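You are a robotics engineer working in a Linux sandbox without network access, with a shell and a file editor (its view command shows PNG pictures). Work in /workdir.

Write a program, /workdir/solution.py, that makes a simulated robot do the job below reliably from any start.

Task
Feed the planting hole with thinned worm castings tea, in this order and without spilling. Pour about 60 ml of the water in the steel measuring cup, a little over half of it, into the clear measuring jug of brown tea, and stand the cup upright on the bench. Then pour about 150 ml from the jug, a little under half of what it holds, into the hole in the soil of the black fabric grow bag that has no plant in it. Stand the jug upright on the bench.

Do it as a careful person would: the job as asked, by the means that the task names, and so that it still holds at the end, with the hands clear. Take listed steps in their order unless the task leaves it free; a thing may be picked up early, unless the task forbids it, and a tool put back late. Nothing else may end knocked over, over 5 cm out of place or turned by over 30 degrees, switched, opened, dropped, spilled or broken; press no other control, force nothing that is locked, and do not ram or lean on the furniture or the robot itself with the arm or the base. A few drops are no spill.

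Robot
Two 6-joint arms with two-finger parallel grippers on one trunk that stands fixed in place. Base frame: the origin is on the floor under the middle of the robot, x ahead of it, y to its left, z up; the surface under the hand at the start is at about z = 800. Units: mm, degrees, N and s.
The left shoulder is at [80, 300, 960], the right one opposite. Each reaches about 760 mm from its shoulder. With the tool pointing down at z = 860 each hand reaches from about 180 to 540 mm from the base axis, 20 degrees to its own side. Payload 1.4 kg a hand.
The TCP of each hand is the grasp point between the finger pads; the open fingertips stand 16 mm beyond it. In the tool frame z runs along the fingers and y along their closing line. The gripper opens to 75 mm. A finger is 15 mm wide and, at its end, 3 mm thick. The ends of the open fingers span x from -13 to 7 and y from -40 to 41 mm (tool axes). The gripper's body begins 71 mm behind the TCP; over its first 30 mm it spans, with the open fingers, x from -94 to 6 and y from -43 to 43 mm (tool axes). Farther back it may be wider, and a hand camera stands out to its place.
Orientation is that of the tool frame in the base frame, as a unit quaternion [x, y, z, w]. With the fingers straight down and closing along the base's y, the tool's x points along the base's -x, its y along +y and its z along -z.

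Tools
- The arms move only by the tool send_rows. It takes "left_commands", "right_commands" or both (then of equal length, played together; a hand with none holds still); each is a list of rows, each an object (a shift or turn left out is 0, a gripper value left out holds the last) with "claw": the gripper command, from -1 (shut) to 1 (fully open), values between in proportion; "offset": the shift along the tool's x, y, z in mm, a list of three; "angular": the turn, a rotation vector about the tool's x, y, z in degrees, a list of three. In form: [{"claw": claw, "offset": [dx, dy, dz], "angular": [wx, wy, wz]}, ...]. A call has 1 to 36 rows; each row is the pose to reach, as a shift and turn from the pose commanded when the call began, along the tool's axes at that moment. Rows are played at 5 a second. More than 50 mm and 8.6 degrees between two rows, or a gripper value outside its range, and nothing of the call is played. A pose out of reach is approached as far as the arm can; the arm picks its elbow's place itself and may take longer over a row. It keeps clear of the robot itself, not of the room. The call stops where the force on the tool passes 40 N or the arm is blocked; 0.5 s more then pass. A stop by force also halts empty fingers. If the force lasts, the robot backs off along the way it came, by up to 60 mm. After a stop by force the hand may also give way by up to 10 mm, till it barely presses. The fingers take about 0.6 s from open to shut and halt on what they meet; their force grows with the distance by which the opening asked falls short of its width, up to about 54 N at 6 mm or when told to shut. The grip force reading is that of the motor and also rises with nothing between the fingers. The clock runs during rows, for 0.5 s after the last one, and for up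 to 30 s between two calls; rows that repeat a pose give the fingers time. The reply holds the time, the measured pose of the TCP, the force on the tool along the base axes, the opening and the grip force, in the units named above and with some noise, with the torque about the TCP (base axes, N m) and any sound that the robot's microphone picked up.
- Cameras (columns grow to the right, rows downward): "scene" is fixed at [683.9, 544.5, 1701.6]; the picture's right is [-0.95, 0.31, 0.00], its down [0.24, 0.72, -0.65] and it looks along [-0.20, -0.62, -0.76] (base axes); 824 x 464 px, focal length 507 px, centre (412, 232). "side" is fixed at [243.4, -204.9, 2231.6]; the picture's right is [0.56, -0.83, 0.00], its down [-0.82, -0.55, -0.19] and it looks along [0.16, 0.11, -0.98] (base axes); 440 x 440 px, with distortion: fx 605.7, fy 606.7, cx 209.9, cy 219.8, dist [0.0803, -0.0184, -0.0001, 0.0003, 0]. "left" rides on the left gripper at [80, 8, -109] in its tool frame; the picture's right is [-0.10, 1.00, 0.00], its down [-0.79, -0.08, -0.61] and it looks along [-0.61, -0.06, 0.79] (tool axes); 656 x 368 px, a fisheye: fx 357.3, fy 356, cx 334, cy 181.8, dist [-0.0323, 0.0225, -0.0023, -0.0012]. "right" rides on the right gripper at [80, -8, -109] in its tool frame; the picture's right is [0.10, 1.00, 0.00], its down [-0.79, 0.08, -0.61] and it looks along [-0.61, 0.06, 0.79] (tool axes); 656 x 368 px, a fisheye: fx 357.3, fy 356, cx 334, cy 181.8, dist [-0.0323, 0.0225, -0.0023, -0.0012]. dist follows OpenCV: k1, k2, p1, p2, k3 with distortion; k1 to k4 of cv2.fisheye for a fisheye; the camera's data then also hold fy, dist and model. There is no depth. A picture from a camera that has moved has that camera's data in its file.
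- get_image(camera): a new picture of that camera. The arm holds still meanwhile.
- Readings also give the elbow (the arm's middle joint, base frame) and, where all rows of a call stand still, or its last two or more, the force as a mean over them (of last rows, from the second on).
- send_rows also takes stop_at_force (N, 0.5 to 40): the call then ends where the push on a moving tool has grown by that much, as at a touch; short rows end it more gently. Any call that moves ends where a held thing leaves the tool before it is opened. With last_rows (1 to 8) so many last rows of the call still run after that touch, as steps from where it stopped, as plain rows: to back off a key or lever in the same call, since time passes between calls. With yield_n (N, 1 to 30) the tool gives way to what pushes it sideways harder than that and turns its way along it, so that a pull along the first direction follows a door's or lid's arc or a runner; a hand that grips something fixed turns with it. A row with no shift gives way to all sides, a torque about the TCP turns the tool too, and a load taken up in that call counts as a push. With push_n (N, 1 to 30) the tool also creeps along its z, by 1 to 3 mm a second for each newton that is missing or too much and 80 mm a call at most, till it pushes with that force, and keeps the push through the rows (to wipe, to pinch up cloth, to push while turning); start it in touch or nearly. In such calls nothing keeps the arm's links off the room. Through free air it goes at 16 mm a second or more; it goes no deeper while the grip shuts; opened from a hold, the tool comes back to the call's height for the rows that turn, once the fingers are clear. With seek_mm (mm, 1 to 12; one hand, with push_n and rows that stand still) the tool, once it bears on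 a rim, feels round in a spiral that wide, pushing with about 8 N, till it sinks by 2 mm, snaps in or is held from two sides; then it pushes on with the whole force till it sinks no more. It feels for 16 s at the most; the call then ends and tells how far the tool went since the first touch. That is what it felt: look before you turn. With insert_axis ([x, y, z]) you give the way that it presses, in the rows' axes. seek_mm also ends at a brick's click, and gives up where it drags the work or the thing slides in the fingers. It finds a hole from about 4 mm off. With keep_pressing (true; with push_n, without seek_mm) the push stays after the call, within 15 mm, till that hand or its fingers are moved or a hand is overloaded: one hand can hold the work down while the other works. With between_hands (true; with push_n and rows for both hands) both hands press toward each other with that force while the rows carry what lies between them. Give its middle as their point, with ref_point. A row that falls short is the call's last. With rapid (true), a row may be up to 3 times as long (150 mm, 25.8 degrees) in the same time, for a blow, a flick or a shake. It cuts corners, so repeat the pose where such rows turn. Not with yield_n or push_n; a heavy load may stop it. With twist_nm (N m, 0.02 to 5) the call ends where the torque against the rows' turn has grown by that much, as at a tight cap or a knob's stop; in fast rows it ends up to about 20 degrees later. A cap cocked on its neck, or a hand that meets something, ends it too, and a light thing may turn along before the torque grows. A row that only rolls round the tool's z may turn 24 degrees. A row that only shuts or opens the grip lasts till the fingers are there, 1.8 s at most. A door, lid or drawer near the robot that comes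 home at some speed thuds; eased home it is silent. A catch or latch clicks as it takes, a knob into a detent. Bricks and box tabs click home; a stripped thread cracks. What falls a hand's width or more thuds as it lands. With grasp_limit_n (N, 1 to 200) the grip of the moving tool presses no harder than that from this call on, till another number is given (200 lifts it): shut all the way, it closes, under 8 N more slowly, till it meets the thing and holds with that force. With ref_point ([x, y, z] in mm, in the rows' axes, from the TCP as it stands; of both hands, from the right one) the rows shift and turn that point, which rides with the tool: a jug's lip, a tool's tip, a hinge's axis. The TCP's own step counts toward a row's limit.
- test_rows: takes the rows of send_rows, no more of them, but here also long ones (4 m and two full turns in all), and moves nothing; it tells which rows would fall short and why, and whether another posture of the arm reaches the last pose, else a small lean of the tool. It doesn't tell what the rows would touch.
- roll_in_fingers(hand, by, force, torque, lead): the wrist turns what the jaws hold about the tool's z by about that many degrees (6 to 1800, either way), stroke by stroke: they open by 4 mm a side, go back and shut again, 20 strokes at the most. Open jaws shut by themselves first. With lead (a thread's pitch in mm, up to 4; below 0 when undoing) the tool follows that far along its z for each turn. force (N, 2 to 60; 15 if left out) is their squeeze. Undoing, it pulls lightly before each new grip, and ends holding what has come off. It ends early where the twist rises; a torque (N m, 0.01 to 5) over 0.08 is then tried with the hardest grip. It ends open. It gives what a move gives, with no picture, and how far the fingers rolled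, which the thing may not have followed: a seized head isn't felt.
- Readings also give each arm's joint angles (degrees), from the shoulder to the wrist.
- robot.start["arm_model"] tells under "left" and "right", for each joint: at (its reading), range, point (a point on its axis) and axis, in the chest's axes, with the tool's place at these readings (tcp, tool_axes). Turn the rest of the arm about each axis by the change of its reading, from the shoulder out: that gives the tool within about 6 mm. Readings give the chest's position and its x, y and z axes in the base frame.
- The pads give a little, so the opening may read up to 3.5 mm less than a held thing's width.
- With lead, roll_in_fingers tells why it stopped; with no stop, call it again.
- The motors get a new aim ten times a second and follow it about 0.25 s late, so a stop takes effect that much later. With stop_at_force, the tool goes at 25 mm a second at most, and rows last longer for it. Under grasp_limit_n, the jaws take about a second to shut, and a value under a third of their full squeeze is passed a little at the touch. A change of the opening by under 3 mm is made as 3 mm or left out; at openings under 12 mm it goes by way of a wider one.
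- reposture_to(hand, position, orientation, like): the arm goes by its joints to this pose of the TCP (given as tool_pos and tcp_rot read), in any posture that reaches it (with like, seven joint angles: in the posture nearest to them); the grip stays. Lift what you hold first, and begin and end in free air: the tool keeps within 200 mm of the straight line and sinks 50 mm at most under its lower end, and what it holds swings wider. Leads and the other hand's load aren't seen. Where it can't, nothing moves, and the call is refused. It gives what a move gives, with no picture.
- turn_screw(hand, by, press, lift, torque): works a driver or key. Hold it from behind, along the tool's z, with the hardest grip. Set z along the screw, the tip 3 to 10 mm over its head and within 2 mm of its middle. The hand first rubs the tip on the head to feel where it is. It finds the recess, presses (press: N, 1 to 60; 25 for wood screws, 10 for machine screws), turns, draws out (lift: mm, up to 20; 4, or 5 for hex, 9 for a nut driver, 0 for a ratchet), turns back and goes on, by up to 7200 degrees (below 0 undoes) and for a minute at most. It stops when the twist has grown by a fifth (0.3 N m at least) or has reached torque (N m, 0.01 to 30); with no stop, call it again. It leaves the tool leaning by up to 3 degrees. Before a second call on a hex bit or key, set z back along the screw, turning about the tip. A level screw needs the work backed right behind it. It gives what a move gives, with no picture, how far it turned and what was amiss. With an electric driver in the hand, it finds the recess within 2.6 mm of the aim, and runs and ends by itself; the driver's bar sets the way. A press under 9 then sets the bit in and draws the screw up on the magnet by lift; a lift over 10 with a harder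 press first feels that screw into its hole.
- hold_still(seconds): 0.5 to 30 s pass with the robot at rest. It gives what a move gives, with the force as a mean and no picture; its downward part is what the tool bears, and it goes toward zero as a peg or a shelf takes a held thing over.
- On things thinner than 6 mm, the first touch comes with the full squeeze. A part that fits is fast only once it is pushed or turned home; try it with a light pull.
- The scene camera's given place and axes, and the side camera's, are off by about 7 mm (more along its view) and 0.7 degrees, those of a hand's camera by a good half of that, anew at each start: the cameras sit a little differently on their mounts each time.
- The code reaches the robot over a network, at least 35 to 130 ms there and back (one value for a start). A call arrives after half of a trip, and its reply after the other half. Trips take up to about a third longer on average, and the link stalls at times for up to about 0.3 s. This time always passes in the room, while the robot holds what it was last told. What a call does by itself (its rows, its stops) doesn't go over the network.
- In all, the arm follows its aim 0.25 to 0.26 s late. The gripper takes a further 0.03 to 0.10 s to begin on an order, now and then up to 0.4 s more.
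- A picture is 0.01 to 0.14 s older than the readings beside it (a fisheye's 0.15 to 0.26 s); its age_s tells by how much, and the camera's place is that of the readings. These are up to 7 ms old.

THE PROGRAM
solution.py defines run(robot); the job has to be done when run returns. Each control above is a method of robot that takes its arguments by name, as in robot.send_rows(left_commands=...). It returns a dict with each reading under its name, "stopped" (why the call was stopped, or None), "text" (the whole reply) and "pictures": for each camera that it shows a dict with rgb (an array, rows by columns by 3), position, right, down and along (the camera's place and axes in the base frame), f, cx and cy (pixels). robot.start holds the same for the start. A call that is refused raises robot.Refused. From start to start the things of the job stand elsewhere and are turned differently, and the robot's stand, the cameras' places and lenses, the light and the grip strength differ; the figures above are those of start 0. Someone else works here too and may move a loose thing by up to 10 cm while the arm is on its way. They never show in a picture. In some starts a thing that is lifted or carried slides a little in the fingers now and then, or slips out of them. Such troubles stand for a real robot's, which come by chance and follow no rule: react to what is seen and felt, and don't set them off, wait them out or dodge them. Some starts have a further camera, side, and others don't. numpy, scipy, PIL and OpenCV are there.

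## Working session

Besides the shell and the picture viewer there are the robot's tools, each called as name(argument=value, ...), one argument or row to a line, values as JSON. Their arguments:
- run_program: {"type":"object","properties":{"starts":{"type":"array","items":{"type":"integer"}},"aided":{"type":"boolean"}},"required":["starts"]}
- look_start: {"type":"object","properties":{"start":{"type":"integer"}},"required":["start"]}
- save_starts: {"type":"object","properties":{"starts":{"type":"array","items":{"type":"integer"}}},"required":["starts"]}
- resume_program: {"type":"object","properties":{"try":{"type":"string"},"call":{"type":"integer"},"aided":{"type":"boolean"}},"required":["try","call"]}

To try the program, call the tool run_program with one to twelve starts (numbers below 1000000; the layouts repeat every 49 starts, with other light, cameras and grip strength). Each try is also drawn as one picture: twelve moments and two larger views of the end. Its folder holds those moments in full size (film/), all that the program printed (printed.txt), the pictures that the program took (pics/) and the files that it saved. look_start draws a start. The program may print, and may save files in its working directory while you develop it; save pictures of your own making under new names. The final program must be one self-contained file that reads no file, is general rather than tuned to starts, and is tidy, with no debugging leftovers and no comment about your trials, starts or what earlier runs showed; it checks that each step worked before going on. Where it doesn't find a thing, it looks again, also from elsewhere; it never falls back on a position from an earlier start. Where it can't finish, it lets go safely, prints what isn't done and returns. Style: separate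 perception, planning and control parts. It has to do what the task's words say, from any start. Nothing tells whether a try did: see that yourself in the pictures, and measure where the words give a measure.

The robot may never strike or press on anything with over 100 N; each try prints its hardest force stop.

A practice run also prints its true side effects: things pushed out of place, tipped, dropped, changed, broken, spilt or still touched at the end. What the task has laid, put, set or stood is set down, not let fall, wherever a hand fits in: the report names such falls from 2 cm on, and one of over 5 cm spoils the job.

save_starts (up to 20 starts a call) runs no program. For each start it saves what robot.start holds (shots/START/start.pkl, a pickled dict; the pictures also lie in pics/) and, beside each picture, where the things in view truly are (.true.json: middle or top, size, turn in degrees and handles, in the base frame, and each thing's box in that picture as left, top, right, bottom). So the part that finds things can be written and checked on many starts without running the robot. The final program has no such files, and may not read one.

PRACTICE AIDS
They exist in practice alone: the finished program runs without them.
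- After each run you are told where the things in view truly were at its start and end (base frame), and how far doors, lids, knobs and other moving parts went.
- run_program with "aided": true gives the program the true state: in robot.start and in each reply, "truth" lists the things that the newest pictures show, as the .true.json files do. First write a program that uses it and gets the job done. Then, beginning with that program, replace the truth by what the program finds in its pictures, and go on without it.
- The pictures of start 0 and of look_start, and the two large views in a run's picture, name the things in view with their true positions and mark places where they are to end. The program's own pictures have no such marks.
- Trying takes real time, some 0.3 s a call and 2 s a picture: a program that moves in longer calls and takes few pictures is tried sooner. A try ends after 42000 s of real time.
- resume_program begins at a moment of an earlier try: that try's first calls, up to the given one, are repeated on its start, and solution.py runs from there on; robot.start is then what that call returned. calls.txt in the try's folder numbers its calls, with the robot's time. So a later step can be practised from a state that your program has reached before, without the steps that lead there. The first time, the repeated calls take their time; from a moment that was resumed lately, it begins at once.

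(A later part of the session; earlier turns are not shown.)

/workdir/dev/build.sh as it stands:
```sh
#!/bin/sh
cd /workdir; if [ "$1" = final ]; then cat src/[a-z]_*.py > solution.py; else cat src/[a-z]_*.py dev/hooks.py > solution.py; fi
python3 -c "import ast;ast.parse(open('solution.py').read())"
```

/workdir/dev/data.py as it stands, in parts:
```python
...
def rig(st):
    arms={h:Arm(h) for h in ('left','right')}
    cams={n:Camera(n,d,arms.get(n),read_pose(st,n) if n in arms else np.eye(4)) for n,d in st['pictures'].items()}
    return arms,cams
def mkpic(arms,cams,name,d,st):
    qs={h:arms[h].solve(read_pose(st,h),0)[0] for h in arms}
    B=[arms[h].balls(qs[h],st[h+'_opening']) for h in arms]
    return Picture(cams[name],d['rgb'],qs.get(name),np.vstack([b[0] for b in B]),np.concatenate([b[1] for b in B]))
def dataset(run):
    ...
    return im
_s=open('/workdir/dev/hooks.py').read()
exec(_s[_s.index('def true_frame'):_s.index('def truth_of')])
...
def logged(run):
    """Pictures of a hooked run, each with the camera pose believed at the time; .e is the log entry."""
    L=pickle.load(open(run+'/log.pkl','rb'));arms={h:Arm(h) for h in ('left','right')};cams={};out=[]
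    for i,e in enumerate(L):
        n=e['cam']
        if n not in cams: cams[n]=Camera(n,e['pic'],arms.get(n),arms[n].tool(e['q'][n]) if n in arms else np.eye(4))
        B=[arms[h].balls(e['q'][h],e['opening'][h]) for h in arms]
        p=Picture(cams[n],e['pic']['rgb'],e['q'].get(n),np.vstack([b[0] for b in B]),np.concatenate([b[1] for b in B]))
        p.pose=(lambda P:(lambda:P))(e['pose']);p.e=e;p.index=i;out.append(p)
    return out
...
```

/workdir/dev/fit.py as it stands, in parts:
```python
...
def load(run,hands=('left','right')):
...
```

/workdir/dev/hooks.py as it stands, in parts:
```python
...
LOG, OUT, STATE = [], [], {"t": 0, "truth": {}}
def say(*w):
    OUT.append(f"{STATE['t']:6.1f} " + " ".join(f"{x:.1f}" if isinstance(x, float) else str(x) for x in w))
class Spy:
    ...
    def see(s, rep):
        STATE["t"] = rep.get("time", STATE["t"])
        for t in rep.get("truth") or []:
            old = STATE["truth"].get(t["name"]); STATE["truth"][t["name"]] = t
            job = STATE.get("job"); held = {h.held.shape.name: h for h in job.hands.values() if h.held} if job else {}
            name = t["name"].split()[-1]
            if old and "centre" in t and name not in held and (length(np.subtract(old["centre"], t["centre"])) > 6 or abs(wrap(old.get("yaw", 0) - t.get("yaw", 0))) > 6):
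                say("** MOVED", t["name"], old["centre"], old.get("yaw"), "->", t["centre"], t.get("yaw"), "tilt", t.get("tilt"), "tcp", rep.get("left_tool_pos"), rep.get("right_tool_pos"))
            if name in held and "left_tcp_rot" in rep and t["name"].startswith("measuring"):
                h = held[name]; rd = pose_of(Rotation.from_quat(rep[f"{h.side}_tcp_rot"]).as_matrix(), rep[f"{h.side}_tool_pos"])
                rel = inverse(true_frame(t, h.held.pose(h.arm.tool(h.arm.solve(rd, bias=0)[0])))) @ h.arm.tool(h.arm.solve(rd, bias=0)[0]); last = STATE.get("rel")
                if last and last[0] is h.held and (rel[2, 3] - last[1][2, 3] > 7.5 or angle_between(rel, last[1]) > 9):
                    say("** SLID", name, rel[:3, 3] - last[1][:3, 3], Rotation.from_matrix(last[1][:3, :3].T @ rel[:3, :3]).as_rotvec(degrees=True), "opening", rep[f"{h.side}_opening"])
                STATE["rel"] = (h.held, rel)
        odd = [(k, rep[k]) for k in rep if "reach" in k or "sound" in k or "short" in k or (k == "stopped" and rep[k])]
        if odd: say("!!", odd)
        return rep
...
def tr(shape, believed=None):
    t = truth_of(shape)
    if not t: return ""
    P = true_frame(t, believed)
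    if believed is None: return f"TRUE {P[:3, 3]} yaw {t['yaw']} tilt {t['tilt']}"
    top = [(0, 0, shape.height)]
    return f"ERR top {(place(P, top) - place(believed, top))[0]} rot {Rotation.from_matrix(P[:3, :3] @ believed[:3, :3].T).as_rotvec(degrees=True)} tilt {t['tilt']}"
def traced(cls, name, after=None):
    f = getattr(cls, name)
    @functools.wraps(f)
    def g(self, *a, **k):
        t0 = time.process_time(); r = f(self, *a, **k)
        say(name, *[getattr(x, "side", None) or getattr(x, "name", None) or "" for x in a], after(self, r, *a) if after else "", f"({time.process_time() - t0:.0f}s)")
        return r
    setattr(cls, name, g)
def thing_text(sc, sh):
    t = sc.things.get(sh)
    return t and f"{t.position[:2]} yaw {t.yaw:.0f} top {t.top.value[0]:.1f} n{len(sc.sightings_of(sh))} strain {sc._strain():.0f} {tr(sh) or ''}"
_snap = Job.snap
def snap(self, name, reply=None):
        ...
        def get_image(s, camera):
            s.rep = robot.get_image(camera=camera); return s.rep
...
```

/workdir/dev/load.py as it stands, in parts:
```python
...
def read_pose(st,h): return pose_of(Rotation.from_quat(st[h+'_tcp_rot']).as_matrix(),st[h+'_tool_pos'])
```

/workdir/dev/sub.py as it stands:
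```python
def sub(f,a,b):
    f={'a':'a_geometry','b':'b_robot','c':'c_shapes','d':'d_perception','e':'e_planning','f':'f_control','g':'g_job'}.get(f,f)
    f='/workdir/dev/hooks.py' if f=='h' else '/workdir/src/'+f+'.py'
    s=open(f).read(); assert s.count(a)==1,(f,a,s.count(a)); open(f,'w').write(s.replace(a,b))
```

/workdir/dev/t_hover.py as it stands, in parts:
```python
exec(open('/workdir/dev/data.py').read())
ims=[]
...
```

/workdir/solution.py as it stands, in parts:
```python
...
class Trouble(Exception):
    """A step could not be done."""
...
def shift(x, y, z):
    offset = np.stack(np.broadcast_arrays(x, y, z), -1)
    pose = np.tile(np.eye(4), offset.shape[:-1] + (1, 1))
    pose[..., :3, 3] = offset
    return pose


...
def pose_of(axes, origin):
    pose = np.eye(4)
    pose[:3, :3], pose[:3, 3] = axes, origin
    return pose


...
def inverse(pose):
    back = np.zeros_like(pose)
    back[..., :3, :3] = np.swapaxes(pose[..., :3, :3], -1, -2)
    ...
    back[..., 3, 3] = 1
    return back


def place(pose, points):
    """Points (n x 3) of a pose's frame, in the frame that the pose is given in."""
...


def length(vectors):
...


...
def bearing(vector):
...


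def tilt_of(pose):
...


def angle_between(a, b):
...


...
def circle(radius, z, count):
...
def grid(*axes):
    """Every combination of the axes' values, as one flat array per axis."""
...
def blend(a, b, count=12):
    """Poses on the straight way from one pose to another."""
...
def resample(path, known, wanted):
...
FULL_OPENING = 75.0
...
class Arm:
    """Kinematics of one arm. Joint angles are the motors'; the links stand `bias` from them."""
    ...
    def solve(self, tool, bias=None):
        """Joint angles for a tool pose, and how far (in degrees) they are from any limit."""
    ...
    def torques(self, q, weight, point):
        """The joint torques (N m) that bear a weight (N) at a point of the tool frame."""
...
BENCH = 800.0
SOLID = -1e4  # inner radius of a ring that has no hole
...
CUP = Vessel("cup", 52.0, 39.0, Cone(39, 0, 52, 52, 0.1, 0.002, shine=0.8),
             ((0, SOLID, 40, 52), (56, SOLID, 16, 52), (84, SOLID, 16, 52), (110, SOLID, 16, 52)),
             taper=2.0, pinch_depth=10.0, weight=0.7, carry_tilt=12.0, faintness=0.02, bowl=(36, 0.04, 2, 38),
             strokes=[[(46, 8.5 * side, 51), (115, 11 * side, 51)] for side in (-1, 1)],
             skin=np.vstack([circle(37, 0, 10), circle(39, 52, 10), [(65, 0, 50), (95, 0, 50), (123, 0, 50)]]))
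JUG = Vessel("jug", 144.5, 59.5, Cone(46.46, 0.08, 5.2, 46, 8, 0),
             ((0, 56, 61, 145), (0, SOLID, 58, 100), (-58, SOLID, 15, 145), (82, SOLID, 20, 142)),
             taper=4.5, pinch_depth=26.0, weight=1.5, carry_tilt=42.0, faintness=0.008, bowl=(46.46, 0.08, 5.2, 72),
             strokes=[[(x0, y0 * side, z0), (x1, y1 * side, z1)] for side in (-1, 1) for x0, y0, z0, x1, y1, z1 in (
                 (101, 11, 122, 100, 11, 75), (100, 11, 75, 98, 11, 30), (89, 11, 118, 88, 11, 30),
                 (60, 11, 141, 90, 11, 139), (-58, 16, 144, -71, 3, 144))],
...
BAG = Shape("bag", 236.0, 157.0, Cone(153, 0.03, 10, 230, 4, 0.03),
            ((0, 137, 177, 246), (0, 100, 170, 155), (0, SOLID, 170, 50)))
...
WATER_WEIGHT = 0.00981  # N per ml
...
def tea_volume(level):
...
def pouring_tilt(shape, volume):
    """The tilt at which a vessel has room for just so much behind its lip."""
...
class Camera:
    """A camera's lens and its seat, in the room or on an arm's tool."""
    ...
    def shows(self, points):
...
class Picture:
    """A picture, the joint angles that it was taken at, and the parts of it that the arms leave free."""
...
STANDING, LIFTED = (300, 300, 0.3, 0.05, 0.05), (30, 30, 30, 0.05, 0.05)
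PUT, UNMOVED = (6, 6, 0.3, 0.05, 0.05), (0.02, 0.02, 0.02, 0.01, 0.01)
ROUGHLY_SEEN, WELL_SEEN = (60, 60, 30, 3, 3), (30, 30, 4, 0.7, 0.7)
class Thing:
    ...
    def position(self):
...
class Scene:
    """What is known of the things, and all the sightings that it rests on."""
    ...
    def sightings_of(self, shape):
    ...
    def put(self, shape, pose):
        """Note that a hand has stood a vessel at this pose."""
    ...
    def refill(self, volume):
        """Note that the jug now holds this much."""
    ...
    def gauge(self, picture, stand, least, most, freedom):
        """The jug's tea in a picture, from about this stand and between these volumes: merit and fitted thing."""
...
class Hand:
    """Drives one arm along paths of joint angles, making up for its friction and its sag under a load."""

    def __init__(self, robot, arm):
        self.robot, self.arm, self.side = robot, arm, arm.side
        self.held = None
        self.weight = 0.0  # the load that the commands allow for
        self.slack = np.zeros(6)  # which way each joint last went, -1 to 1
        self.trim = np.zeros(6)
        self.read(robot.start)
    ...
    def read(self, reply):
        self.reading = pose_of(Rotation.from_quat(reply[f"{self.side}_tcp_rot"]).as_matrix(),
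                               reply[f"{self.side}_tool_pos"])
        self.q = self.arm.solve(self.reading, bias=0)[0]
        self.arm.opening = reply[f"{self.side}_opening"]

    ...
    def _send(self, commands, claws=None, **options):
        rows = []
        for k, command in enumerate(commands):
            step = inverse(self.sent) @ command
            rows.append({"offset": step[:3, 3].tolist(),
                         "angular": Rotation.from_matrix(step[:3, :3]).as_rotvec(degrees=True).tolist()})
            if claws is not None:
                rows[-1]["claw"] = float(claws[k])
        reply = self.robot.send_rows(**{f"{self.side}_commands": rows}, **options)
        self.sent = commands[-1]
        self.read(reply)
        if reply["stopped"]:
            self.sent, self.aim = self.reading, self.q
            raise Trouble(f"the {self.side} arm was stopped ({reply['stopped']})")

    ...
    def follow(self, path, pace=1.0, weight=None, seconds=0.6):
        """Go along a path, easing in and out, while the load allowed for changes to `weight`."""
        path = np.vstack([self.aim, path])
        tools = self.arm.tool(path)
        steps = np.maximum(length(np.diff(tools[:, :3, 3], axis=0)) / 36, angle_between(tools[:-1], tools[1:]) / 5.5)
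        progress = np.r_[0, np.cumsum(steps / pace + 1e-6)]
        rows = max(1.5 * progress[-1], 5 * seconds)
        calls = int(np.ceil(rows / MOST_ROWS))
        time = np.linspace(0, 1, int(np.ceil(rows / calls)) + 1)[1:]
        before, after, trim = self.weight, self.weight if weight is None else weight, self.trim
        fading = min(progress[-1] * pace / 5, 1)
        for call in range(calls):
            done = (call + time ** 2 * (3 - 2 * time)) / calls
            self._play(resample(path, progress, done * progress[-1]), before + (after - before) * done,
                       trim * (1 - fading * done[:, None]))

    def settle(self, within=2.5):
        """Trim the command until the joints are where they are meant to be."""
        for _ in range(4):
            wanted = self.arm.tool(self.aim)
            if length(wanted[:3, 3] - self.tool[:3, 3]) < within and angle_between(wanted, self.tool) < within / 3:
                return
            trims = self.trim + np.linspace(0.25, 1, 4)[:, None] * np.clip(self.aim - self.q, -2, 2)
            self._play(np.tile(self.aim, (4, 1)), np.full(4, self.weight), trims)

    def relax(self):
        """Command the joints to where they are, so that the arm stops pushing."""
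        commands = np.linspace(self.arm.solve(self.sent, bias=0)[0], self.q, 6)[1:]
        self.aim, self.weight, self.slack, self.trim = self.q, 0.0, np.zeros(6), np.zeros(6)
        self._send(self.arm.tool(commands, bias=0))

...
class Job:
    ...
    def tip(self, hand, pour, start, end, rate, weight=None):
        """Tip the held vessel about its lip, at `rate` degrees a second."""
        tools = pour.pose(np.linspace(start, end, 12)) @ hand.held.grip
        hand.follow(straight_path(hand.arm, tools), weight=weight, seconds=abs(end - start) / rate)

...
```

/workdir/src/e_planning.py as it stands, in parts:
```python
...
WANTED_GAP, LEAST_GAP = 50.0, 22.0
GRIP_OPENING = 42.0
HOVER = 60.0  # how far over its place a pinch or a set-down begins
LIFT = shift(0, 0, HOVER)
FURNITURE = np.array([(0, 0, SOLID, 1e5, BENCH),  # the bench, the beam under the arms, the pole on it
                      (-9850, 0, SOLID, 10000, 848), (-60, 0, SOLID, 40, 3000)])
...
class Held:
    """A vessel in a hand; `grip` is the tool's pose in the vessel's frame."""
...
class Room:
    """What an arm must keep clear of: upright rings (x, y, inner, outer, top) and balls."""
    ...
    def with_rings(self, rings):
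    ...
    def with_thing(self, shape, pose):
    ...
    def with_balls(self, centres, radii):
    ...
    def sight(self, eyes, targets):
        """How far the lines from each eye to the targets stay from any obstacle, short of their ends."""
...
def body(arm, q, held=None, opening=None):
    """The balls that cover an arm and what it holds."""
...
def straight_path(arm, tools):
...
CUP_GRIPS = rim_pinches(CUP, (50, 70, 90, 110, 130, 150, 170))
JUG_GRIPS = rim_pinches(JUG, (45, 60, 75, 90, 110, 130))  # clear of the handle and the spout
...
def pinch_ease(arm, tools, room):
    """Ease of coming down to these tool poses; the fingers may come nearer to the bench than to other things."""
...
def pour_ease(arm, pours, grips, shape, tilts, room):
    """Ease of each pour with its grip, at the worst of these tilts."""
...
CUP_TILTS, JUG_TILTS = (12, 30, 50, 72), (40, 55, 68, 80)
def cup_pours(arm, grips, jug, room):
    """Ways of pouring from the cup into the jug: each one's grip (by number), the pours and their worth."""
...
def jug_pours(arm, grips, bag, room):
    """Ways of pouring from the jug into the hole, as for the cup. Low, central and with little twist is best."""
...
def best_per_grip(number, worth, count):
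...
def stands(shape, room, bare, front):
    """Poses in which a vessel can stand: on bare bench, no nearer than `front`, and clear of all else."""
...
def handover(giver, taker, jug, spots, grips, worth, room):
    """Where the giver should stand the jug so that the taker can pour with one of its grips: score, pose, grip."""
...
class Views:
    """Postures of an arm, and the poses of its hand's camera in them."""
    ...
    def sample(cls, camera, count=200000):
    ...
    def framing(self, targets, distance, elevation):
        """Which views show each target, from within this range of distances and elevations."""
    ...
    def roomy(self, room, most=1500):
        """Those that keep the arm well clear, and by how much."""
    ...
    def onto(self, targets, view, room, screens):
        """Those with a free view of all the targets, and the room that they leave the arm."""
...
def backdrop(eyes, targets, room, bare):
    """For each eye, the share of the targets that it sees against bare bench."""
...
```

View /tmp/m.png

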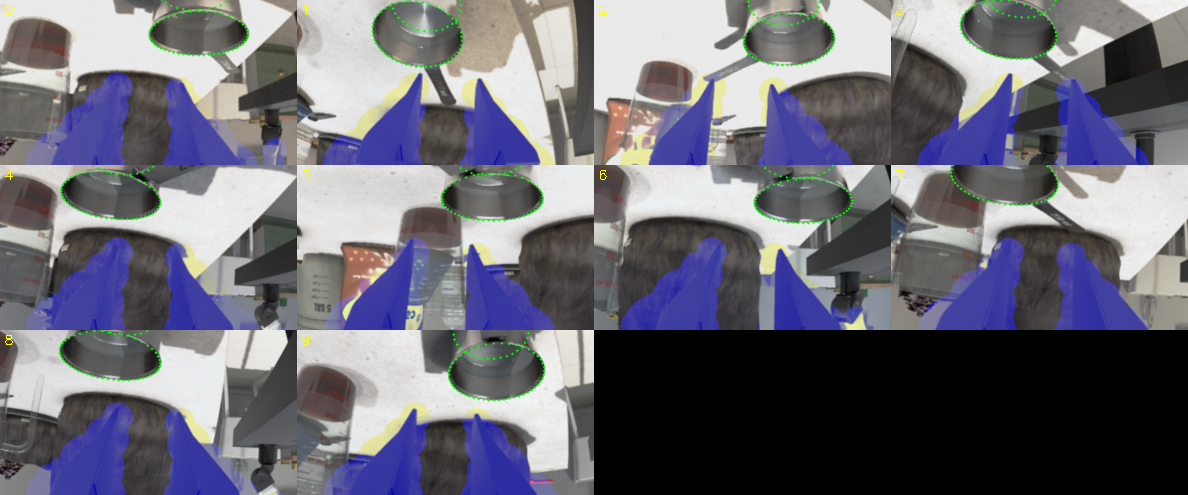

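```bash
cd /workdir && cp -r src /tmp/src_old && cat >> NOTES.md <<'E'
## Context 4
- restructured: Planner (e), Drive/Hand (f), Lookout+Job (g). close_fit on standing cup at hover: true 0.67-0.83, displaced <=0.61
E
cat > /tmp/ed.py <<'E'
import sys; sys.path.insert(0,'/workdir/dev')
from sub import sub
sub('b','''    """Kinematics of one arm. Joint angles are the motors'; the links stand `bias` from them."""''',
'''    """Kinematics and state of one arm. Joint angles are the motors'; the links stand `bias` from them."""''')
sub('b','''        self.mount = np.eye(4)  # pose of the hand's camera in the tool frame
        self.opening = FULL_OPENING
''','''        self.q, self.opening, self.held = np.zeros(6), FULL_OPENING, None
''')
sub('d','''        merit, sighting = max(traced, key=lambda pair: pair[0])
        return merit, sighting.thing
''','''        merit, sighting = max(traced, key=lambda pair: pair[0])
        return sighting.thing if merit > 0.55 and sighting.visible > 0.88 else None
''')
sub('d','''"""The jug's tea in a picture, from about this stand and between these volumes: merit and fitted thing."""''',
'''"""The jug's tea, fitted from about this stand and between these volumes; None unless it shows well."""''')
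sub('e','''    """A vessel in a hand; `grip` is the tool's pose in the vessel's frame."""
    shape: Vessel
    grip: np.ndarray
''','''    """A vessel in a hand."""
    shape: Vessel
    grip: np.ndarray  # the tool's pose in the vessel's frame
    origin: np.ndarray  # the pose that it was taken from
''')
sub('e','''        """How far the lines from each eye to the targets stay from any obstacle, short of their ends."""''',
'''        """For each eye, the share of the targets that no obstacle hides."""''')
sub('e','''        return self.gaps(lines).min((1, 2))''','''        return np.clip(self.gaps(lines).min(1) / 12, 0, 1).mean(-1)''')
sub('e','''        """Those with a free view of all the targets, and the room that they leave the arm."""''',
'''        """Those that take in all the targets, rated by the room for the arm and by how little the screens hide."""''')
sub('e','''        free = screens.sight(views.eyes, targets[::2]) > 8
        return views[free], gaps[free]
''','''        return views, gaps + 400 * screens.sight(views.eyes, targets[::2])
''')
E
python3 /tmp/ed.py
cat >> src/e_planning.py <<'E'
# Ranges of distance and elevation to look from.
STEEP_VIEW, WIDE_VIEW, LEVEL_VIEW = ((250, 450), (50, 85)), ((250, 560), (36, 85)), ((290, 520), (24, 45))


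class Planner:
    """Chooses views, grips, stands and pours from what is known of the scene and of the arms."""

    def __init__(self, scene, left, right):
        self.scene, self.left, self.right = scene, left, right

    def other(self, arm):
        return self.left if arm is self.right else self.right

    def holder(self, shape):
        return next((arm for arm in (self.left, self.right) if arm.held and arm.held.shape is shape), None)

    def standing(self, *shapes):
        return [shape for shape in shapes if shape in self.scene.things and not self.holder(shape)]

    def pose(self, shape):
        arm = self.holder(shape)
        return arm.held.pose(arm.tool(arm.q)) if arm else self.scene.things[shape].pose()

    def room(self, arm=None, without=()):
        """The obstacles for an arm; with no arm, those apart from the arms."""
        room, things = Room(), self.scene.things
        for shape in (BAG, CUP, JUG):
            if shape not in things:  # it might be anywhere
                room = room.with_rings([(0, 0, SOLID, 1e5, BENCH + shape.height + 1)])
            elif self.standing(shape) and shape not in without:
                room = room.with_thing(shape, self.pose(shape))
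        if things:  # what stands behind the things is not known
            back = max(thing.position[0] for thing in things.values())
            room = room.with_rings([(1e4 + back + 150, 0, SOLID, 1e4, BENCH + 160),
                                    (1e4 + back + 260, 0, SOLID, 1e4, 3000)])
        if arm is not None:
            other = self.other(arm)
            room = room.with_balls(*body(other, other.q, other.held))
        return room

    def landmarks(self, shape):
        """Points of a vessel that a look at it should take in."""
        if shape is CUP:
            handle = [(105, 0, CUP.height)] if self.scene.orient(CUP) > 0.3 else circle(80, CUP.height, 6)
            return place(self.pose(CUP), np.vstack([circle(48, CUP.height, 6), handle]))
        return place(self.pose(JUG), np.vstack([circle(58, 5, 4), circle(62, 65, 8)]))

    def views_of(self, shape, views, ranges, postures=()):
        """Views of a vessel and their merits, given the postures that the other arm is about to take."""
        arm, targets = views.camera.arm, self.landmarks(shape)
        other = self.other(arm)
        q = np.vstack([other.q, *postures])
        views, merit = views.onto(targets, ranges, self.room(arm).with_balls(*body(other, q, other.held)),
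                                  self.room(without=[shape]).with_balls(*other.balls(q)))
        if shape is JUG and len(views):
            dark = Room(FURNITURE[1:]).with_balls(*other.balls(q[-1]))
            for screen in self.standing(BAG, CUP):
                dark = dark.with_thing(screen, self.pose(screen))
            merit += 200 * backdrop(views.eyes, targets, dark, self.scene.bare)
        return views, merit

    def free_stands(self, shape, room):
        nearest = [s.thing.position[0] for s in self.scene.sightings if s.thing.shape is CUP]
        front = min(self.pose(BAG)[0, 3] - BAG.rim, *nearest) + shape.rim
        return stands(shape, room, self.scene.bare, front)

    def stand(self, arm, room=None):
        """Where an arm can stand what it holds, clear of the room and near where it was taken from."""
        held = arm.held
        poses = self.free_stands(held.shape, room or self.room(arm))
        if not len(poses):
            return held.origin
        score = (pinch_ease(arm, poses @ held.grip, self.room(arm))
                 - length(poses[:, :3, 3] - held.origin[:3, 3]) / 10 - angle_between(poses, held.origin) / 8)
        return poses[score.argmax()]

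    def cup_grip(self):
        """A grip with which the right hand can take the cup and pour from it."""
        arm, room = self.right, self.room(without=[CUP])
        taking = pinch_ease(arm, self.pose(CUP) @ CUP_GRIPS, room)
        grips, taking = CUP_GRIPS[taking > 0], taking[taking > 0]
        if not len(grips):
            raise Trouble("the cup is out of reach")
        number, _, worth = cup_pours(arm, grips, self.pose(JUG), room)
        roll = np.abs(arm.solve(self.pose(CUP) @ grips)[0][:, 5])
        return grips[np.argmax(np.minimum(taking, best_per_grip(number, worth, len(grips))) - roll / 15)]

    def cup_stand(self):
        """Where to stand the held cup, out of the way of the work with the jug."""
        pose, left_grip, right_grip = self.jug_route()
        way = blend(self.pose(JUG), pose, 5)
        room = self.room(self.right).with_balls(place(way, JUG.skin[::2]), 10.0)
        room = room.with_balls(*self.left.balls(self.left.solve(pose @ left_grip)[0], GRIP_OPENING))
        if right_grip is not None:
            room = room.with_balls(*self.right.balls(self.right.solve(way[::2] @ right_grip)[0], GRIP_OPENING))
        return self.stand(self.right, room)

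    def jug_route(self, direct=False):
        """The pose at which the left hand is to take the jug, its grip, and the right hand's if that must bring it."""
        number, _, worth = jug_pours(self.left, JUG_GRIPS, self.pose(BAG), self.room(without=[JUG, CUP]))
        worth = best_per_grip(number, worth, len(JUG_GRIPS))
        good = worth > max(worth.max() - 15, 0)
        if not good.any():
            raise Trouble("the hole is out of reach")
        grips, worth = JUG_GRIPS[good], worth[good]
        room, pose, bringing = self.room(without=[JUG]), self.pose(JUG), None
        here = np.minimum(pinch_ease(self.left, pose @ grips, room), worth).max()
        if here < 30 and not direct:
            there, *brought = handover(self.right, self.left, pose, self.free_stands(JUG, room), grips, worth, room)
            if there > here:
                pose, bringing = brought
        taking = np.minimum(pinch_ease(self.left, pose @ grips, room), worth)
        if taking.max() < 0:
            raise Trouble("the jug is out of reach")
        return pose, grips[(taking + worth / 4).argmax()], bringing

    def pour(self, arm):
        """The best way of pouring from what an arm holds to whose start there is a free path."""
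        held, room = arm.held, self.room()
        ways, target = (cup_pours, JUG) if held.shape is CUP else (jug_pours, BAG)
        _, pours, worth = ways(arm, held.grip[None], self.pose(target), room)
        starts = arm.solve(pours.pose(held.shape.tilts[0]) @ held.grip)[0]
        for best in np.argsort(length(starts - arm.q) / 20 - worth)[:8]:
            if worth[best] > 0 and plan_path(arm, arm.q, starts[best], room, held) is not None:
                return pours[best]
        raise Trouble(f"no way to pour from the {held.shape.name}")


@dataclass
class Dosing:
    """The progress of pouring an amount in a few goes, each of which is measured by the level in the jug."""
    shape: Vessel
    wanted: float
    tolerance: float
    caution: float  # the first go with a new grip aims this much short
    content: float = None  # what the vessel held at first
    done: float = 0.0
    zero: float = None  # the reading that stands for nothing poured
    lag: float = None  # how much farther than its shape suggests the vessel has to be tipped in this grip
    reached: float = None  # the tilt of a go that is not measured yet

    @property
    def sign(self):
        return -1 if self.shape is JUG else 1

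    @property
    def finished(self):
        return self.reached is None and self.done > self.wanted - self.tolerance

    @property
    def left(self):
        return self.content - self.done

    def next_go(self):
        """The tilts at which the flow should begin and end, and the volume that should be left."""
        first = self.lag is None
        rest = self.content - self.wanted + (self.caution if first else 0)
        lag = self.shape.lag if first else self.lag
        return pouring_tilt(self.shape, max(self.left, rest)) + lag, pouring_tilt(self.shape, rest) + lag, rest

    def record(self, reading):
        """Take in the volume read in the jug; gives by how much that has changed."""
        if self.reached is None:
            self.zero = reading - self.sign * self.done
            return 0.0
        before, self.done = self.done, self.sign * (reading - self.zero)
        self.lag, self.reached = self.reached - pouring_tilt(self.shape, self.left), None
        return self.sign * (self.done - before)


E
cat > /tmp/ed.py <<'E'
import sys; sys.path.insert(0,'/workdir/dev')
from sub import sub
sub('e','''CUP_TILTS, JUG_TILTS = (12, 30, 50, 72), (40, 55, 68, 80)


''','')
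sub('e','pour_ease(arm, pours, grips, shape, tilts, room):','pour_ease(arm, pours, grips, shape, room):')
sub('e','at the worst of these tilts','at the worst of its tilts')
sub('e','for tilt in tilts])','for tilt in shape.tilts])')
sub('e','CUP, CUP_TILTS, room','CUP, room')
sub('e','JUG, JUG_TILTS, room','JUG, room')
sub('c','''and the lip's distance from the axis
''','''and the lip's distance from the axis
    tilts: tuple  # that a pour may go through
    lag: float  # how much farther than that shape suggests it commonly has to be tipped
''')
sub('c','''bowl=(36, 0.04, 2, 38),
''','''bowl=(36, 0.04, 2, 38),
             tilts=(12, 30, 50, 72), lag=2.0,
''')
sub('c','''bowl=(46.46, 0.08, 5.2, 72),
''','''bowl=(46.46, 0.08, 5.2, 72),
             tilts=(40, 55, 68, 80), lag=5.5,
''')
E
python3 /tmp/ed.py
cat > src/f_control.py <<'E'
# ======================================================================================
# Control
# ======================================================================================

STIFFNESS = np.radians([80, 80, 80, 10, 10, 10])  # N m per degree
PLAY = np.array([0.2, 0.5, 0.3, 0.22, 0.3, 0.33])  # friction leaves each joint this far behind its command
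MOST_ROWS = 36
EMPTY = 1.0  # shut fingers that read less than this hold nothing
PARKED = np.array([10.0, -35, 90, 70, 0, 0])
CARRY, CREEP = 0.6, 0.25  # paces


class Drive:
    """Drives one arm along paths of joint angles, making up for its friction and its sag under a load."""

    def __init__(self, robot, arm):
        self.robot, self.arm, self.side = robot, arm, arm.side
        self.weight = 0.0  # the load that the commands allow for
        self.slack = np.zeros(6)  # which way each joint last went, -1 to 1
        self.trim = np.zeros(6)
        self._read(robot.start)
        self.sent, self.aim = arm.tool(arm.q, bias=0), arm.q

    def _read(self, reply):
        reading = pose_of(Rotation.from_quat(reply[f"{self.side}_tcp_rot"]).as_matrix(), reply[f"{self.side}_tool_pos"])
        self.arm.q, self.arm.opening = self.arm.solve(reading, bias=0)[0], reply[f"{self.side}_opening"]

    @property
    def tool(self):
        return self.arm.tool(self.arm.q)

    @property
    def holding(self):
        return self.arm.held is not None and self.arm.opening > EMPTY

    def _sag(self, q, weight):
        held = self.arm.held
        if not self.holding:
            return 0.0
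        centre = place(inverse(held.grip), [(0, 0, 0.3 * held.shape.height)])[0]
        return self.arm.torques(q, weight, centre) / STIFFNESS

    def _send(self, commands, claws=None):
        rows = []
        for k, command in enumerate(commands):
            step = inverse(self.sent) @ command
            rows.append({"offset": step[:3, 3].tolist(),
                         "angular": Rotation.from_matrix(step[:3, :3]).as_rotvec(degrees=True).tolist()})
            if claws is not None:
                rows[-1]["claw"] = float(claws[k])
        reply = self.robot.send_rows(**{f"{self.side}_commands": rows})
        self.sent = commands[-1]
        self._read(reply)
        if reply["stopped"]:
            self.wait(1.5)
            self.aim, self.slack, self.trim = self.arm.q, np.zeros(6), np.zeros(6)
            self.sent = self.arm.tool(self.aim + self._sag(self.aim, self.weight), bias=0)
            raise Trouble(f"the {self.side} arm was stopped: {reply['stopped']}")

    def _play(self, aims, weights, trims):
        if self.arm.held and not self.holding:
            raise Trouble(f"the {self.arm.held.shape.name} is not in the fingers")
        slacks = []
        for step in np.diff(np.vstack([self.aim, aims]), axis=0):
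            self.slack = np.clip(self.slack + step / (1.5 * PLAY), -1, 1)
            slacks.append(self.slack)
        self.aim, self.weight, self.trim = aims[-1], weights[-1], trims[-1]
        self._send(self.arm.tool(aims + PLAY * slacks + trims + self._sag(aims, weights), bias=0))

    def follow(self, path, pace=1.0, weight=None, seconds=0.6):
        """Go along a path, easing in and out, while the load allowed for changes to `weight`."""
        path = np.vstack([self.aim, path])
        tools = self.arm.tool(path)
        steps = np.maximum(length(np.diff(tools[:, :3, 3], axis=0)) / 36, angle_between(tools[:-1], tools[1:]) / 5.5)
        progress = np.r_[0, np.cumsum(steps / pace + 1e-6)]
        rows = max(1.5 * progress[-1], 5 * seconds)
        calls = int(np.ceil(rows / MOST_ROWS))
        time = np.linspace(0, 1, int(np.ceil(rows / calls)) + 1)[1:]
        before, after, trim = self.weight, self.weight if weight is None else weight, self.trim
        fading = min(progress[-1] * pace / 5, 1)
        for call in range(calls):
            done = (call + time ** 2 * (3 - 2 * time)) / calls
            self._play(resample(path, progress, done * progress[-1]), before + (after - before) * done,
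                       trim * (1 - fading * done[:, None]))

    def settle(self, within=2.5):
        """Trim the command until the joints are where they are meant to be."""
        for _ in range(4):
            wanted = self.arm.tool(self.aim)
            if length(wanted[:3, 3] - self.tool[:3, 3]) < within and angle_between(wanted, self.tool) < within / 3:
                return
            trims = self.trim + np.linspace(0.25, 1, 4)[:, None] * np.clip(self.aim - self.arm.q, -2, 2)
            self._play(np.tile(self.aim, (4, 1)), np.full(4, self.weight), trims)

    def relax(self):
        """Command the joints to where they are, so that the arm stops pushing."""
        commands = np.linspace(self.arm.solve(self.sent, bias=0)[0], self.arm.q, 6)[1:]
        self.aim, self.weight, self.slack, self.trim = self.arm.q, 0.0, np.zeros(6), np.zeros(6)
        self._send(self.arm.tool(commands, bias=0))

    def wait(self, seconds):
        self._read(self.robot.hold_still(seconds=seconds))

    def grip(self, opening, rows=5):
        claws = np.linspace(self.arm.opening, opening, rows + 1)[1:] * 2 / FULL_OPENING - 1
        self._send([self.sent] * rows, np.clip(claws, -1, 1))


class Hand(Drive):
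    """The moves of one hand through the room."""

    def __init__(self, robot, arm, planner):
        super().__init__(robot, arm)
        self.planner, self.other = planner, None

    def try_move(self, goal):
        path = plan_path(self.arm, self.aim, goal, self.planner.room(self.arm), self.arm.held)
        if path is not None:
            self.follow(path, CARRY if self.arm.held else 1.0)
        return path is not None

    def move(self, goal):
        if not self.try_move(goal):
            self.other.park()
            if not self.try_move(goal):
                raise Trouble(f"no free way for the {self.side} arm")
        self.settle()

    def park(self):
        if self.arm.held is None:
            self.try_move(PARKED * [-self.arm.sign, 1, 1, 1, 1, 1])

    def slide(self, tool, pace=CREEP, **options):
        self.follow(straight_path(self.arm, blend(self.arm.tool(self.aim), tool)), pace, **options)

    def rise(self, height):
        """Go straight up, as far as the arm can without coming nearer to anything but the vessels below."""
        q, leeway = self.arm.solve(shift(0, 0, np.arange(0, height + 1, 10)) @ self.arm.tool(self.aim))
        gaps = self.planner.room(self.arm, without=(CUP, JUG)).gaps(*self.arm.balls(q)).min(-1)
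        free = (leeway > min(3, leeway[0] - 1)) & (gaps > min(LEAST_GAP, gaps[0] - 3))
        self.follow(q[np.logical_and.accumulate(free)], 0.4)

    def lift(self, held, volume):
        """Shut the fingers on a vessel and raise it just clear of the bench."""
        self.grip(0, rows=12)
        self.arm.held = held
        self.slide(LIFT @ held.origin @ held.grip, weight=held.shape.weight + WATER_WEIGHT * volume, seconds=4)
        self.settle()

    def set_down(self, pose):
        """Stand the held vessel at a pose and let go."""
        tool = pose @ self.arm.held.grip
        self.move(self.arm.solve(LIFT @ tool)[0])
        self.slide(shift(0, 0, 12) @ tool)
        self.settle(1.5)
        self.slide(shift(0, 0, -8) @ tool, weight=0.0, seconds=4)
        self.let_go()

    def let_go(self):
        self.planner.scene.put(self.arm.held.shape, self.arm.held.pose(self.tool))
        self.arm.held = None
        self.relax()
        self.grip(GRIP_OPENING, rows=10)
        self.rise(HOVER)

    @property
    def tilt(self):
        return tilt_of(self.arm.held.pose(self.tool))

    def tip(self, pour, end, rate, weight=None):
        """Tip the held vessel about its lip, at `rate` degrees a second."""
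        start = tilt_of(self.arm.held.pose(self.arm.tool(self.aim)))
        tools = pour.pose(np.linspace(start, end, 12)) @ self.arm.held.grip
        self.follow(straight_path(self.arm, tools), weight=weight, seconds=max(abs(end - start) / rate, 0.4))

    def dose(self, pour, dosing):
        """Tip the held vessel for one go, and back."""
        shape = self.arm.held.shape
        begin, end, rest = dosing.next_go()
        try:
            self.tip(pour, begin - 6, 8)
            self.settle()
            dosing.reached, tilt = begin, end - 1.5
            self.tip(pour, tilt, 4, shape.weight + WATER_WEIGHT * rest)
            for _ in range(4):
                self.wait(0.6)
                if self.tilt > end - 0.3:
                    break
                tilt += 0.8 * (end - self.tilt)
                self.tip(pour, tilt, 2)
            self.wait(3)
            dosing.reached = self.tilt
        finally:
            self.tip(pour, shape.tilts[0], 10)


E
cat > src/g_job.py <<'E'
# ======================================================================================
# Looking: moving the cameras to where they can see
# ======================================================================================

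class Lookout:
    def __init__(self, robot, planner, left, right):
        self.robot, self.planner, self.scene = robot, planner, planner.scene
        self.left, self.right = left, right
        arms = {hand.side: hand.arm for hand in (left, right)}
        self.cameras = {name: Camera(name, data, arms.get(name)) for name, data in robot.start["pictures"].items()}
        self.fixed = [name for name in self.cameras if name not in arms]
        self.views = {side: Views.sample(self.cameras[side]) for side in arms}
        self.visited = {side: [] for side in arms}
        self.gauged = None  # the posture that the standing jug was last read from, and where it showed

    def snap(self, name, reply=None):
        rgb = (reply or self.robot.get_image(camera=name))["pictures"][name]["rgb"]
        balls = [hand.arm.balls(hand.arm.q) for hand in (self.left, self.right)]
        picture = Picture(self.cameras[name], rgb, *(np.concatenate(part) for part in zip(*balls)))
        self.scene.pictures.append(picture)
        return picture

    def examine(self, name, shapes, reply=None):
        """Take a picture and update these things from it; gives those that it showed."""
        picture = self.snap(name, reply)
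        return [shape for shape in shapes if self.scene.look_for(picture, shape)]

    def go_view(self, hand, views, merit, fresh=True):
        """Bring a hand to the best of these views, favouring near ones and, if `fresh`, ones unlike its last."""
        if hand.arm.opening < FULL_OPENING - 5:
            hand.grip(FULL_OPENING)
        merit = merit - length(views.q - hand.arm.q) / 6 - np.abs(views.q[:, 5]) / 10
        if fresh and self.visited[hand.side]:
            merit += length(views.q[:, None] - self.visited[hand.side][-4:]).min(1).clip(max=70)
        for best in np.argsort(-merit)[:4]:
            if hand.try_move(views.q[best]):
                self.visited[hand.side].append(views.q[best])
                hand.wait(0.6)
                return True
        return False

    def look(self, hand, shape):
        """Look at a standing vessel from a new place, taking in the other too if it can; tells whether it showed."""
        others = self.planner.standing(JUG if shape is CUP else CUP)
        for ranges in (STEEP_VIEW, WIDE_VIEW) if shape is CUP else (WIDE_VIEW,):
            views, merit = self.planner.views_of(shape, self.views[hand.side], ranges)
            if len(views) < 5:
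                continue
            for other in others:
                merit += 30 * views.framing(self.planner.landmarks(other), *WIDE_VIEW).all(-1)
            if shape is JUG:
                merit += 30 * views.framing(place(self.planner.pose(JUG), circle(85, 100, 6))).mean(-1)
            if self.go_view(hand, views, merit):
                return shape in self.examine(hand.side, [shape] + others)
        return False

    def search(self, shape):
        """Look over the bench, where a thing is likeliest first, until it shows."""
        hand = self.left if self.right.arm.held else self.right
        known = self.scene.things.get(shape)
        x, y = grid(np.arange(230, 700, 35), np.arange(-560, 300, 35))
        spots = shift(x, y, BENCH + shape.cone.top)
        odds = np.exp(-0.5 * (length(spots[:, :2, 3] - (known.position[:2] if known else (430, -180))) / 150) ** 2)
        spots = place(spots, circle(shape.rim + 15, 0, 4))
        others = self.planner.standing(JUG) if shape is CUP else []
        for _ in range(8):
            views = self.views[hand.side]
            views = views[views.framing(spots[odds.argmax()], *WIDE_VIEW).all(-1)]
            views, gaps = views.roomy(self.planner.room(hand.arm))
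            covered = views.framing(spots.reshape(-1, 3), (250, 560), (45, 90))
            covered = covered.reshape(len(views), len(spots), 4).all(-1)
            gain = covered @ odds
            odds[odds.argmax()] *= 0.3
            if len(views) and self.go_view(hand, views, gaps / 2 + 200 * gain / (gain.max() + 1e-9)):
                if shape in self.examine(hand.side, others + [shape]):
                    return
                odds[covered[length(views.q - self.visited[hand.side][-1]).argmin()]] *= 0.15
        raise Trouble(f"the {shape.name} was not found standing on the bench")

    def find(self, hand, shape):
        if not self.look(hand, shape) and not self.look(hand, shape):
            self.search(shape)

    def locate(self, hand, shape):
        """Look at a vessel until its position and its yaw are sure."""
        for _ in range(8):
            self.find(hand, shape)
            if len(self.scene.sightings_of(shape)) >= 2 and self.scene.orient(shape) > 0.4:
                return
        raise Trouble(f"the {shape.name}'s handle was not made out")

    def survey(self):
        """Find the three things, and learn from looks at them how each arm is off."""
        for hand in (self.right, self.left):
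            hand.rise(110)
            hand.park()
        for name in self.fixed:
            self.examine(name, (BAG, JUG))
        for shape in (BAG, JUG):
            if shape not in self.scene.things:
                self.search(shape)
        self.look(self.right, JUG)
        self.search(CUP)
        for hand in (self.right, self.left):
            for shape in (JUG, CUP, JUG, CUP, JUG):
                self.look(hand, shape)
            if hand is self.right:
                self.locate(hand, CUP)
            hand.park()
        if self.scene.orient(JUG) < 0.4:
            self.locate(self.right, JUG)

    def go_watch(self, hand, postures, fresh):
        """Bring a hand's camera to where it sees the tea from the side, clear of the other arm's postures."""
        for ranges in (LEVEL_VIEW, WIDE_VIEW):
            if self.go_view(hand, *self.planner.views_of(JUG, self.views[hand.side], ranges, postures), fresh):
                return

    def watch(self, hand, postures):
        """Have a hand's camera watch the standing jug, and see that it shows."""
        for attempt in range(3):
            self.go_watch(hand, postures, fresh=attempt > 0)
            if self.examine(hand.side, [JUG]):
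                return
        raise Trouble("the jug does not show where it was")

    def still_there(self, hand, shape, pose):
        """Whether a vessel that a hand is about to take shows at this pose."""
        if shape is CUP:
            match, seen = close_fit(self.snap(hand.side), CUP, pose, pose, (5, 5, 4, 1, 1, 0.01))
            return match > 0.55 and apart(seen, pose) < MOVED
        shown = any(self.examine(name, [JUG]) for name in [hand.other.side] + self.fixed)
        return shown and apart(self.planner.pose(JUG), pose) < MOVED

    def read_level(self, hand, postures, change):
        """The volume in the jug, which may have changed by up to so much, as a hand's camera sees it."""
        least, most = self.scene.tea + min(change, 0) - 15, self.scene.tea + max(change, 0) + 15
        pose = self.planner.pose(JUG)
        for attempt in range(4):
            hand.wait(2)
            stand, freedom = pose[:3, 3], WELL_SEEN if self.planner.standing(JUG) else LIFTED
            if freedom is WELL_SEEN and self.gauged and length(self.gauged[0] - hand.arm.q) < 0.5:
                stand, freedom = self.gauged[1], UNMOVED
            tea = self.scene.gauge(self.snap(hand.side), stand, least, most, freedom)
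            if tea is not None:
                if freedom is WELL_SEEN and length(tea.position[:2] - pose[:2, 3]) > 1.5 * MOVED:
                    break
                self.gauged = hand.arm.q, tea.stand.value
                return tea_volume(tea.top.value[0])
            self.go_watch(hand, postures, fresh=True)
        raise Trouble("the tea's level could not be read")


# ======================================================================================
# The job
# ======================================================================================

CUP_FILL = 110.0  # about; the tilts are corrected by what the jug's level shows
MOST_GOES, MOST_ATTEMPTS = 7, 6


class Job:
    def __init__(self, robot):
        self.robot, self.scene = robot, Scene()
        self.planner = Planner(self.scene, Arm("left"), Arm("right"))
        self.left, self.right = (Hand(robot, arm, self.planner) for arm in (self.planner.left, self.planner.right))
        self.left.other, self.right.other = self.right, self.left
        self.lookout = Lookout(robot, self.planner, self.left, self.right)
        self.water = Dosing(CUP, wanted=60, tolerance=5, caution=24, content=CUP_FILL)
        self.tea = Dosing(JUG, wanted=150, tolerance=10, caution=75)
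        self.doubted = None  # a pose at which a vessel did not show to the hand that came for it

    def take(self, hand, shape, grip, volume):
        """Pinch a vessel by its rim, if it is still where it was seen, and lift it."""
        pose = self.planner.pose(shape)
        seen_again = self.doubted is not None and apart(self.doubted, pose) < MOVED / 2
        postures = hand.arm.solve(np.array([LIFT @ pose, pose]) @ grip)[0]
        if shape is JUG:
            hand.park()
            self.lookout.watch(hand.other, postures)
            if apart(self.planner.pose(JUG), pose) > MOVED:
                raise Trouble("the jug is not where it was")
        hand.grip(GRIP_OPENING)
        hand.move(hand.arm.solve(LIFT @ pose @ grip)[0])
        for height in (shape.pinch_depth + 32, 0):
            pose = self.planner.pose(shape)
            hand.slide(shift(0, 0, height) @ pose @ grip)
            hand.settle(1.5)
            if not self.lookout.still_there(hand, shape, pose) and not seen_again:
                self.doubted = pose
                raise Trouble(f"the {shape.name} does not show where it was")
        self.doubted = None
        hand.lift(Held(shape, grip, pose), volume)

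    def measure(self, dosing, watcher, postures=()):
        change = 0 if dosing.reached is None else dosing.sign * (1.5 * dosing.wanted - dosing.done)
        volume = self.lookout.read_level(watcher, postures, change)
        self.scene.refill(self.scene.tea + dosing.record(volume))

    def add_water(self):
        """Pour from the held cup into the jug, while the other hand's camera reads the level."""
        hand, watcher, water = self.right, self.left, self.water
        self.lookout.locate(watcher, JUG)
        jug, pour = self.planner.pose(JUG), self.planner.pour(hand.arm)
        postures = hand.arm.solve(pour.pose(np.array(CUP.tilts)) @ hand.arm.held.grip)[0]
        self.lookout.watch(watcher, postures)
        if apart(self.planner.pose(JUG), jug) > MOVED:
            raise Trouble("the jug is not where it was")
        hand.move(postures[0])
        self.measure(water, watcher, postures)
        water.lag = None
        for _ in range(MOST_GOES):
            if water.finished:
                return
            hand.dose(pour, water)
            self.measure(water, watcher, postures)
        raise Trouble("too little water has run")

    def thin_tea(self):
        if not self.water.finished:
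            self.take(self.right, CUP, self.planner.cup_grip(), self.water.left)
            self.add_water()
            self.left.park()
            self.right.set_down(self.planner.cup_stand())
        self.lookout.locate(self.right, CUP)

    def fetch_jug(self):
        """Get the jug into the left hand, by way of the right one if need be."""
        self.lookout.locate(self.right, JUG)
        pose, grip, bringing = self.planner.jug_route()
        if bringing is not None:
            self.take(self.right, JUG, bringing, self.scene.tea)
            self.left.park()
            self.right.set_down(pose)
            self.right.park()
            self.lookout.locate(self.left, JUG)
            grip = self.planner.jug_route(direct=True)[1]
        self.take(self.left, JUG, grip, self.scene.tea)

    def pour_tea(self):
        """Pour from the held jug into the hole; between the goes, the level is read over the bare bench."""
        hand, watcher, tea = self.left, self.right, self.tea
        rest, tea.content = hand.aim, tea.content or self.scene.tea
        self.lookout.go_watch(watcher, (), fresh=False)
        self.measure(tea, watcher)
        tea.lag, bag, pour = None, None, None
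        for _ in range(MOST_GOES):
            if tea.finished:
                return
            for name in self.lookout.fixed:
                self.lookout.examine(name, [BAG])
            if pour is None or apart(self.planner.pose(BAG), bag) > MOVED:
                bag, pour = self.planner.pose(BAG), self.planner.pour(hand.arm)
            hand.move(hand.arm.solve(pour.pose(JUG.tilts[0]) @ hand.arm.held.grip)[0])
            hand.dose(pour, tea)
            hand.move(rest)
            self.measure(tea, watcher)
        raise Trouble("too little tea has run")

    def feed_hole(self):
        if not self.tea.finished:
            self.fetch_jug()
            self.pour_tea()
            self.left.set_down(self.left.arm.held.origin)
            self.left.park()
        self.lookout.find(self.right, JUG)

    def free_hands(self):
        """Stand down what the hands hold, and draw them back."""
        for hand in (self.right, self.left):
            if hand.holding:
                hand.other.park()
                hand.set_down(self.planner.stand(hand.arm))
            elif hand.arm.held:
                hand.let_go()
            else:
                hand.rise(HOVER)
        for hand in (self.right, self.left):
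            hand.park()

    def recover(self):
        """Get back to empty hands, and find the vessels anew."""
        for hand in (self.right, self.left):
            if hand.holding:
                for shape in self.planner.standing(CUP, JUG):
                    self.lookout.look(hand.other, shape)
        self.free_hands()
        for shape in self.planner.standing(CUP, JUG):
            self.lookout.locate(self.right, shape)

    def attempt(self, *moves):
        """Make these moves in turn; tells whether they all worked."""
        try:
            for move in moves:
                move()
        except (Trouble, self.robot.Refused) as trouble:
            print(f"Held up: {trouble}.")
            return False
        return True

    def do(self):
        steps = [("finding the things", self.lookout.survey),
                 ("adding the water to the tea and standing the cup", self.thin_tea),
                 ("pouring the tea into the hole and standing the jug", self.feed_hole)]
        for name in self.lookout.fixed:
            self.lookout.examine(name, (BAG, JUG), self.robot.start)
        while steps:
            step = steps[0][1]
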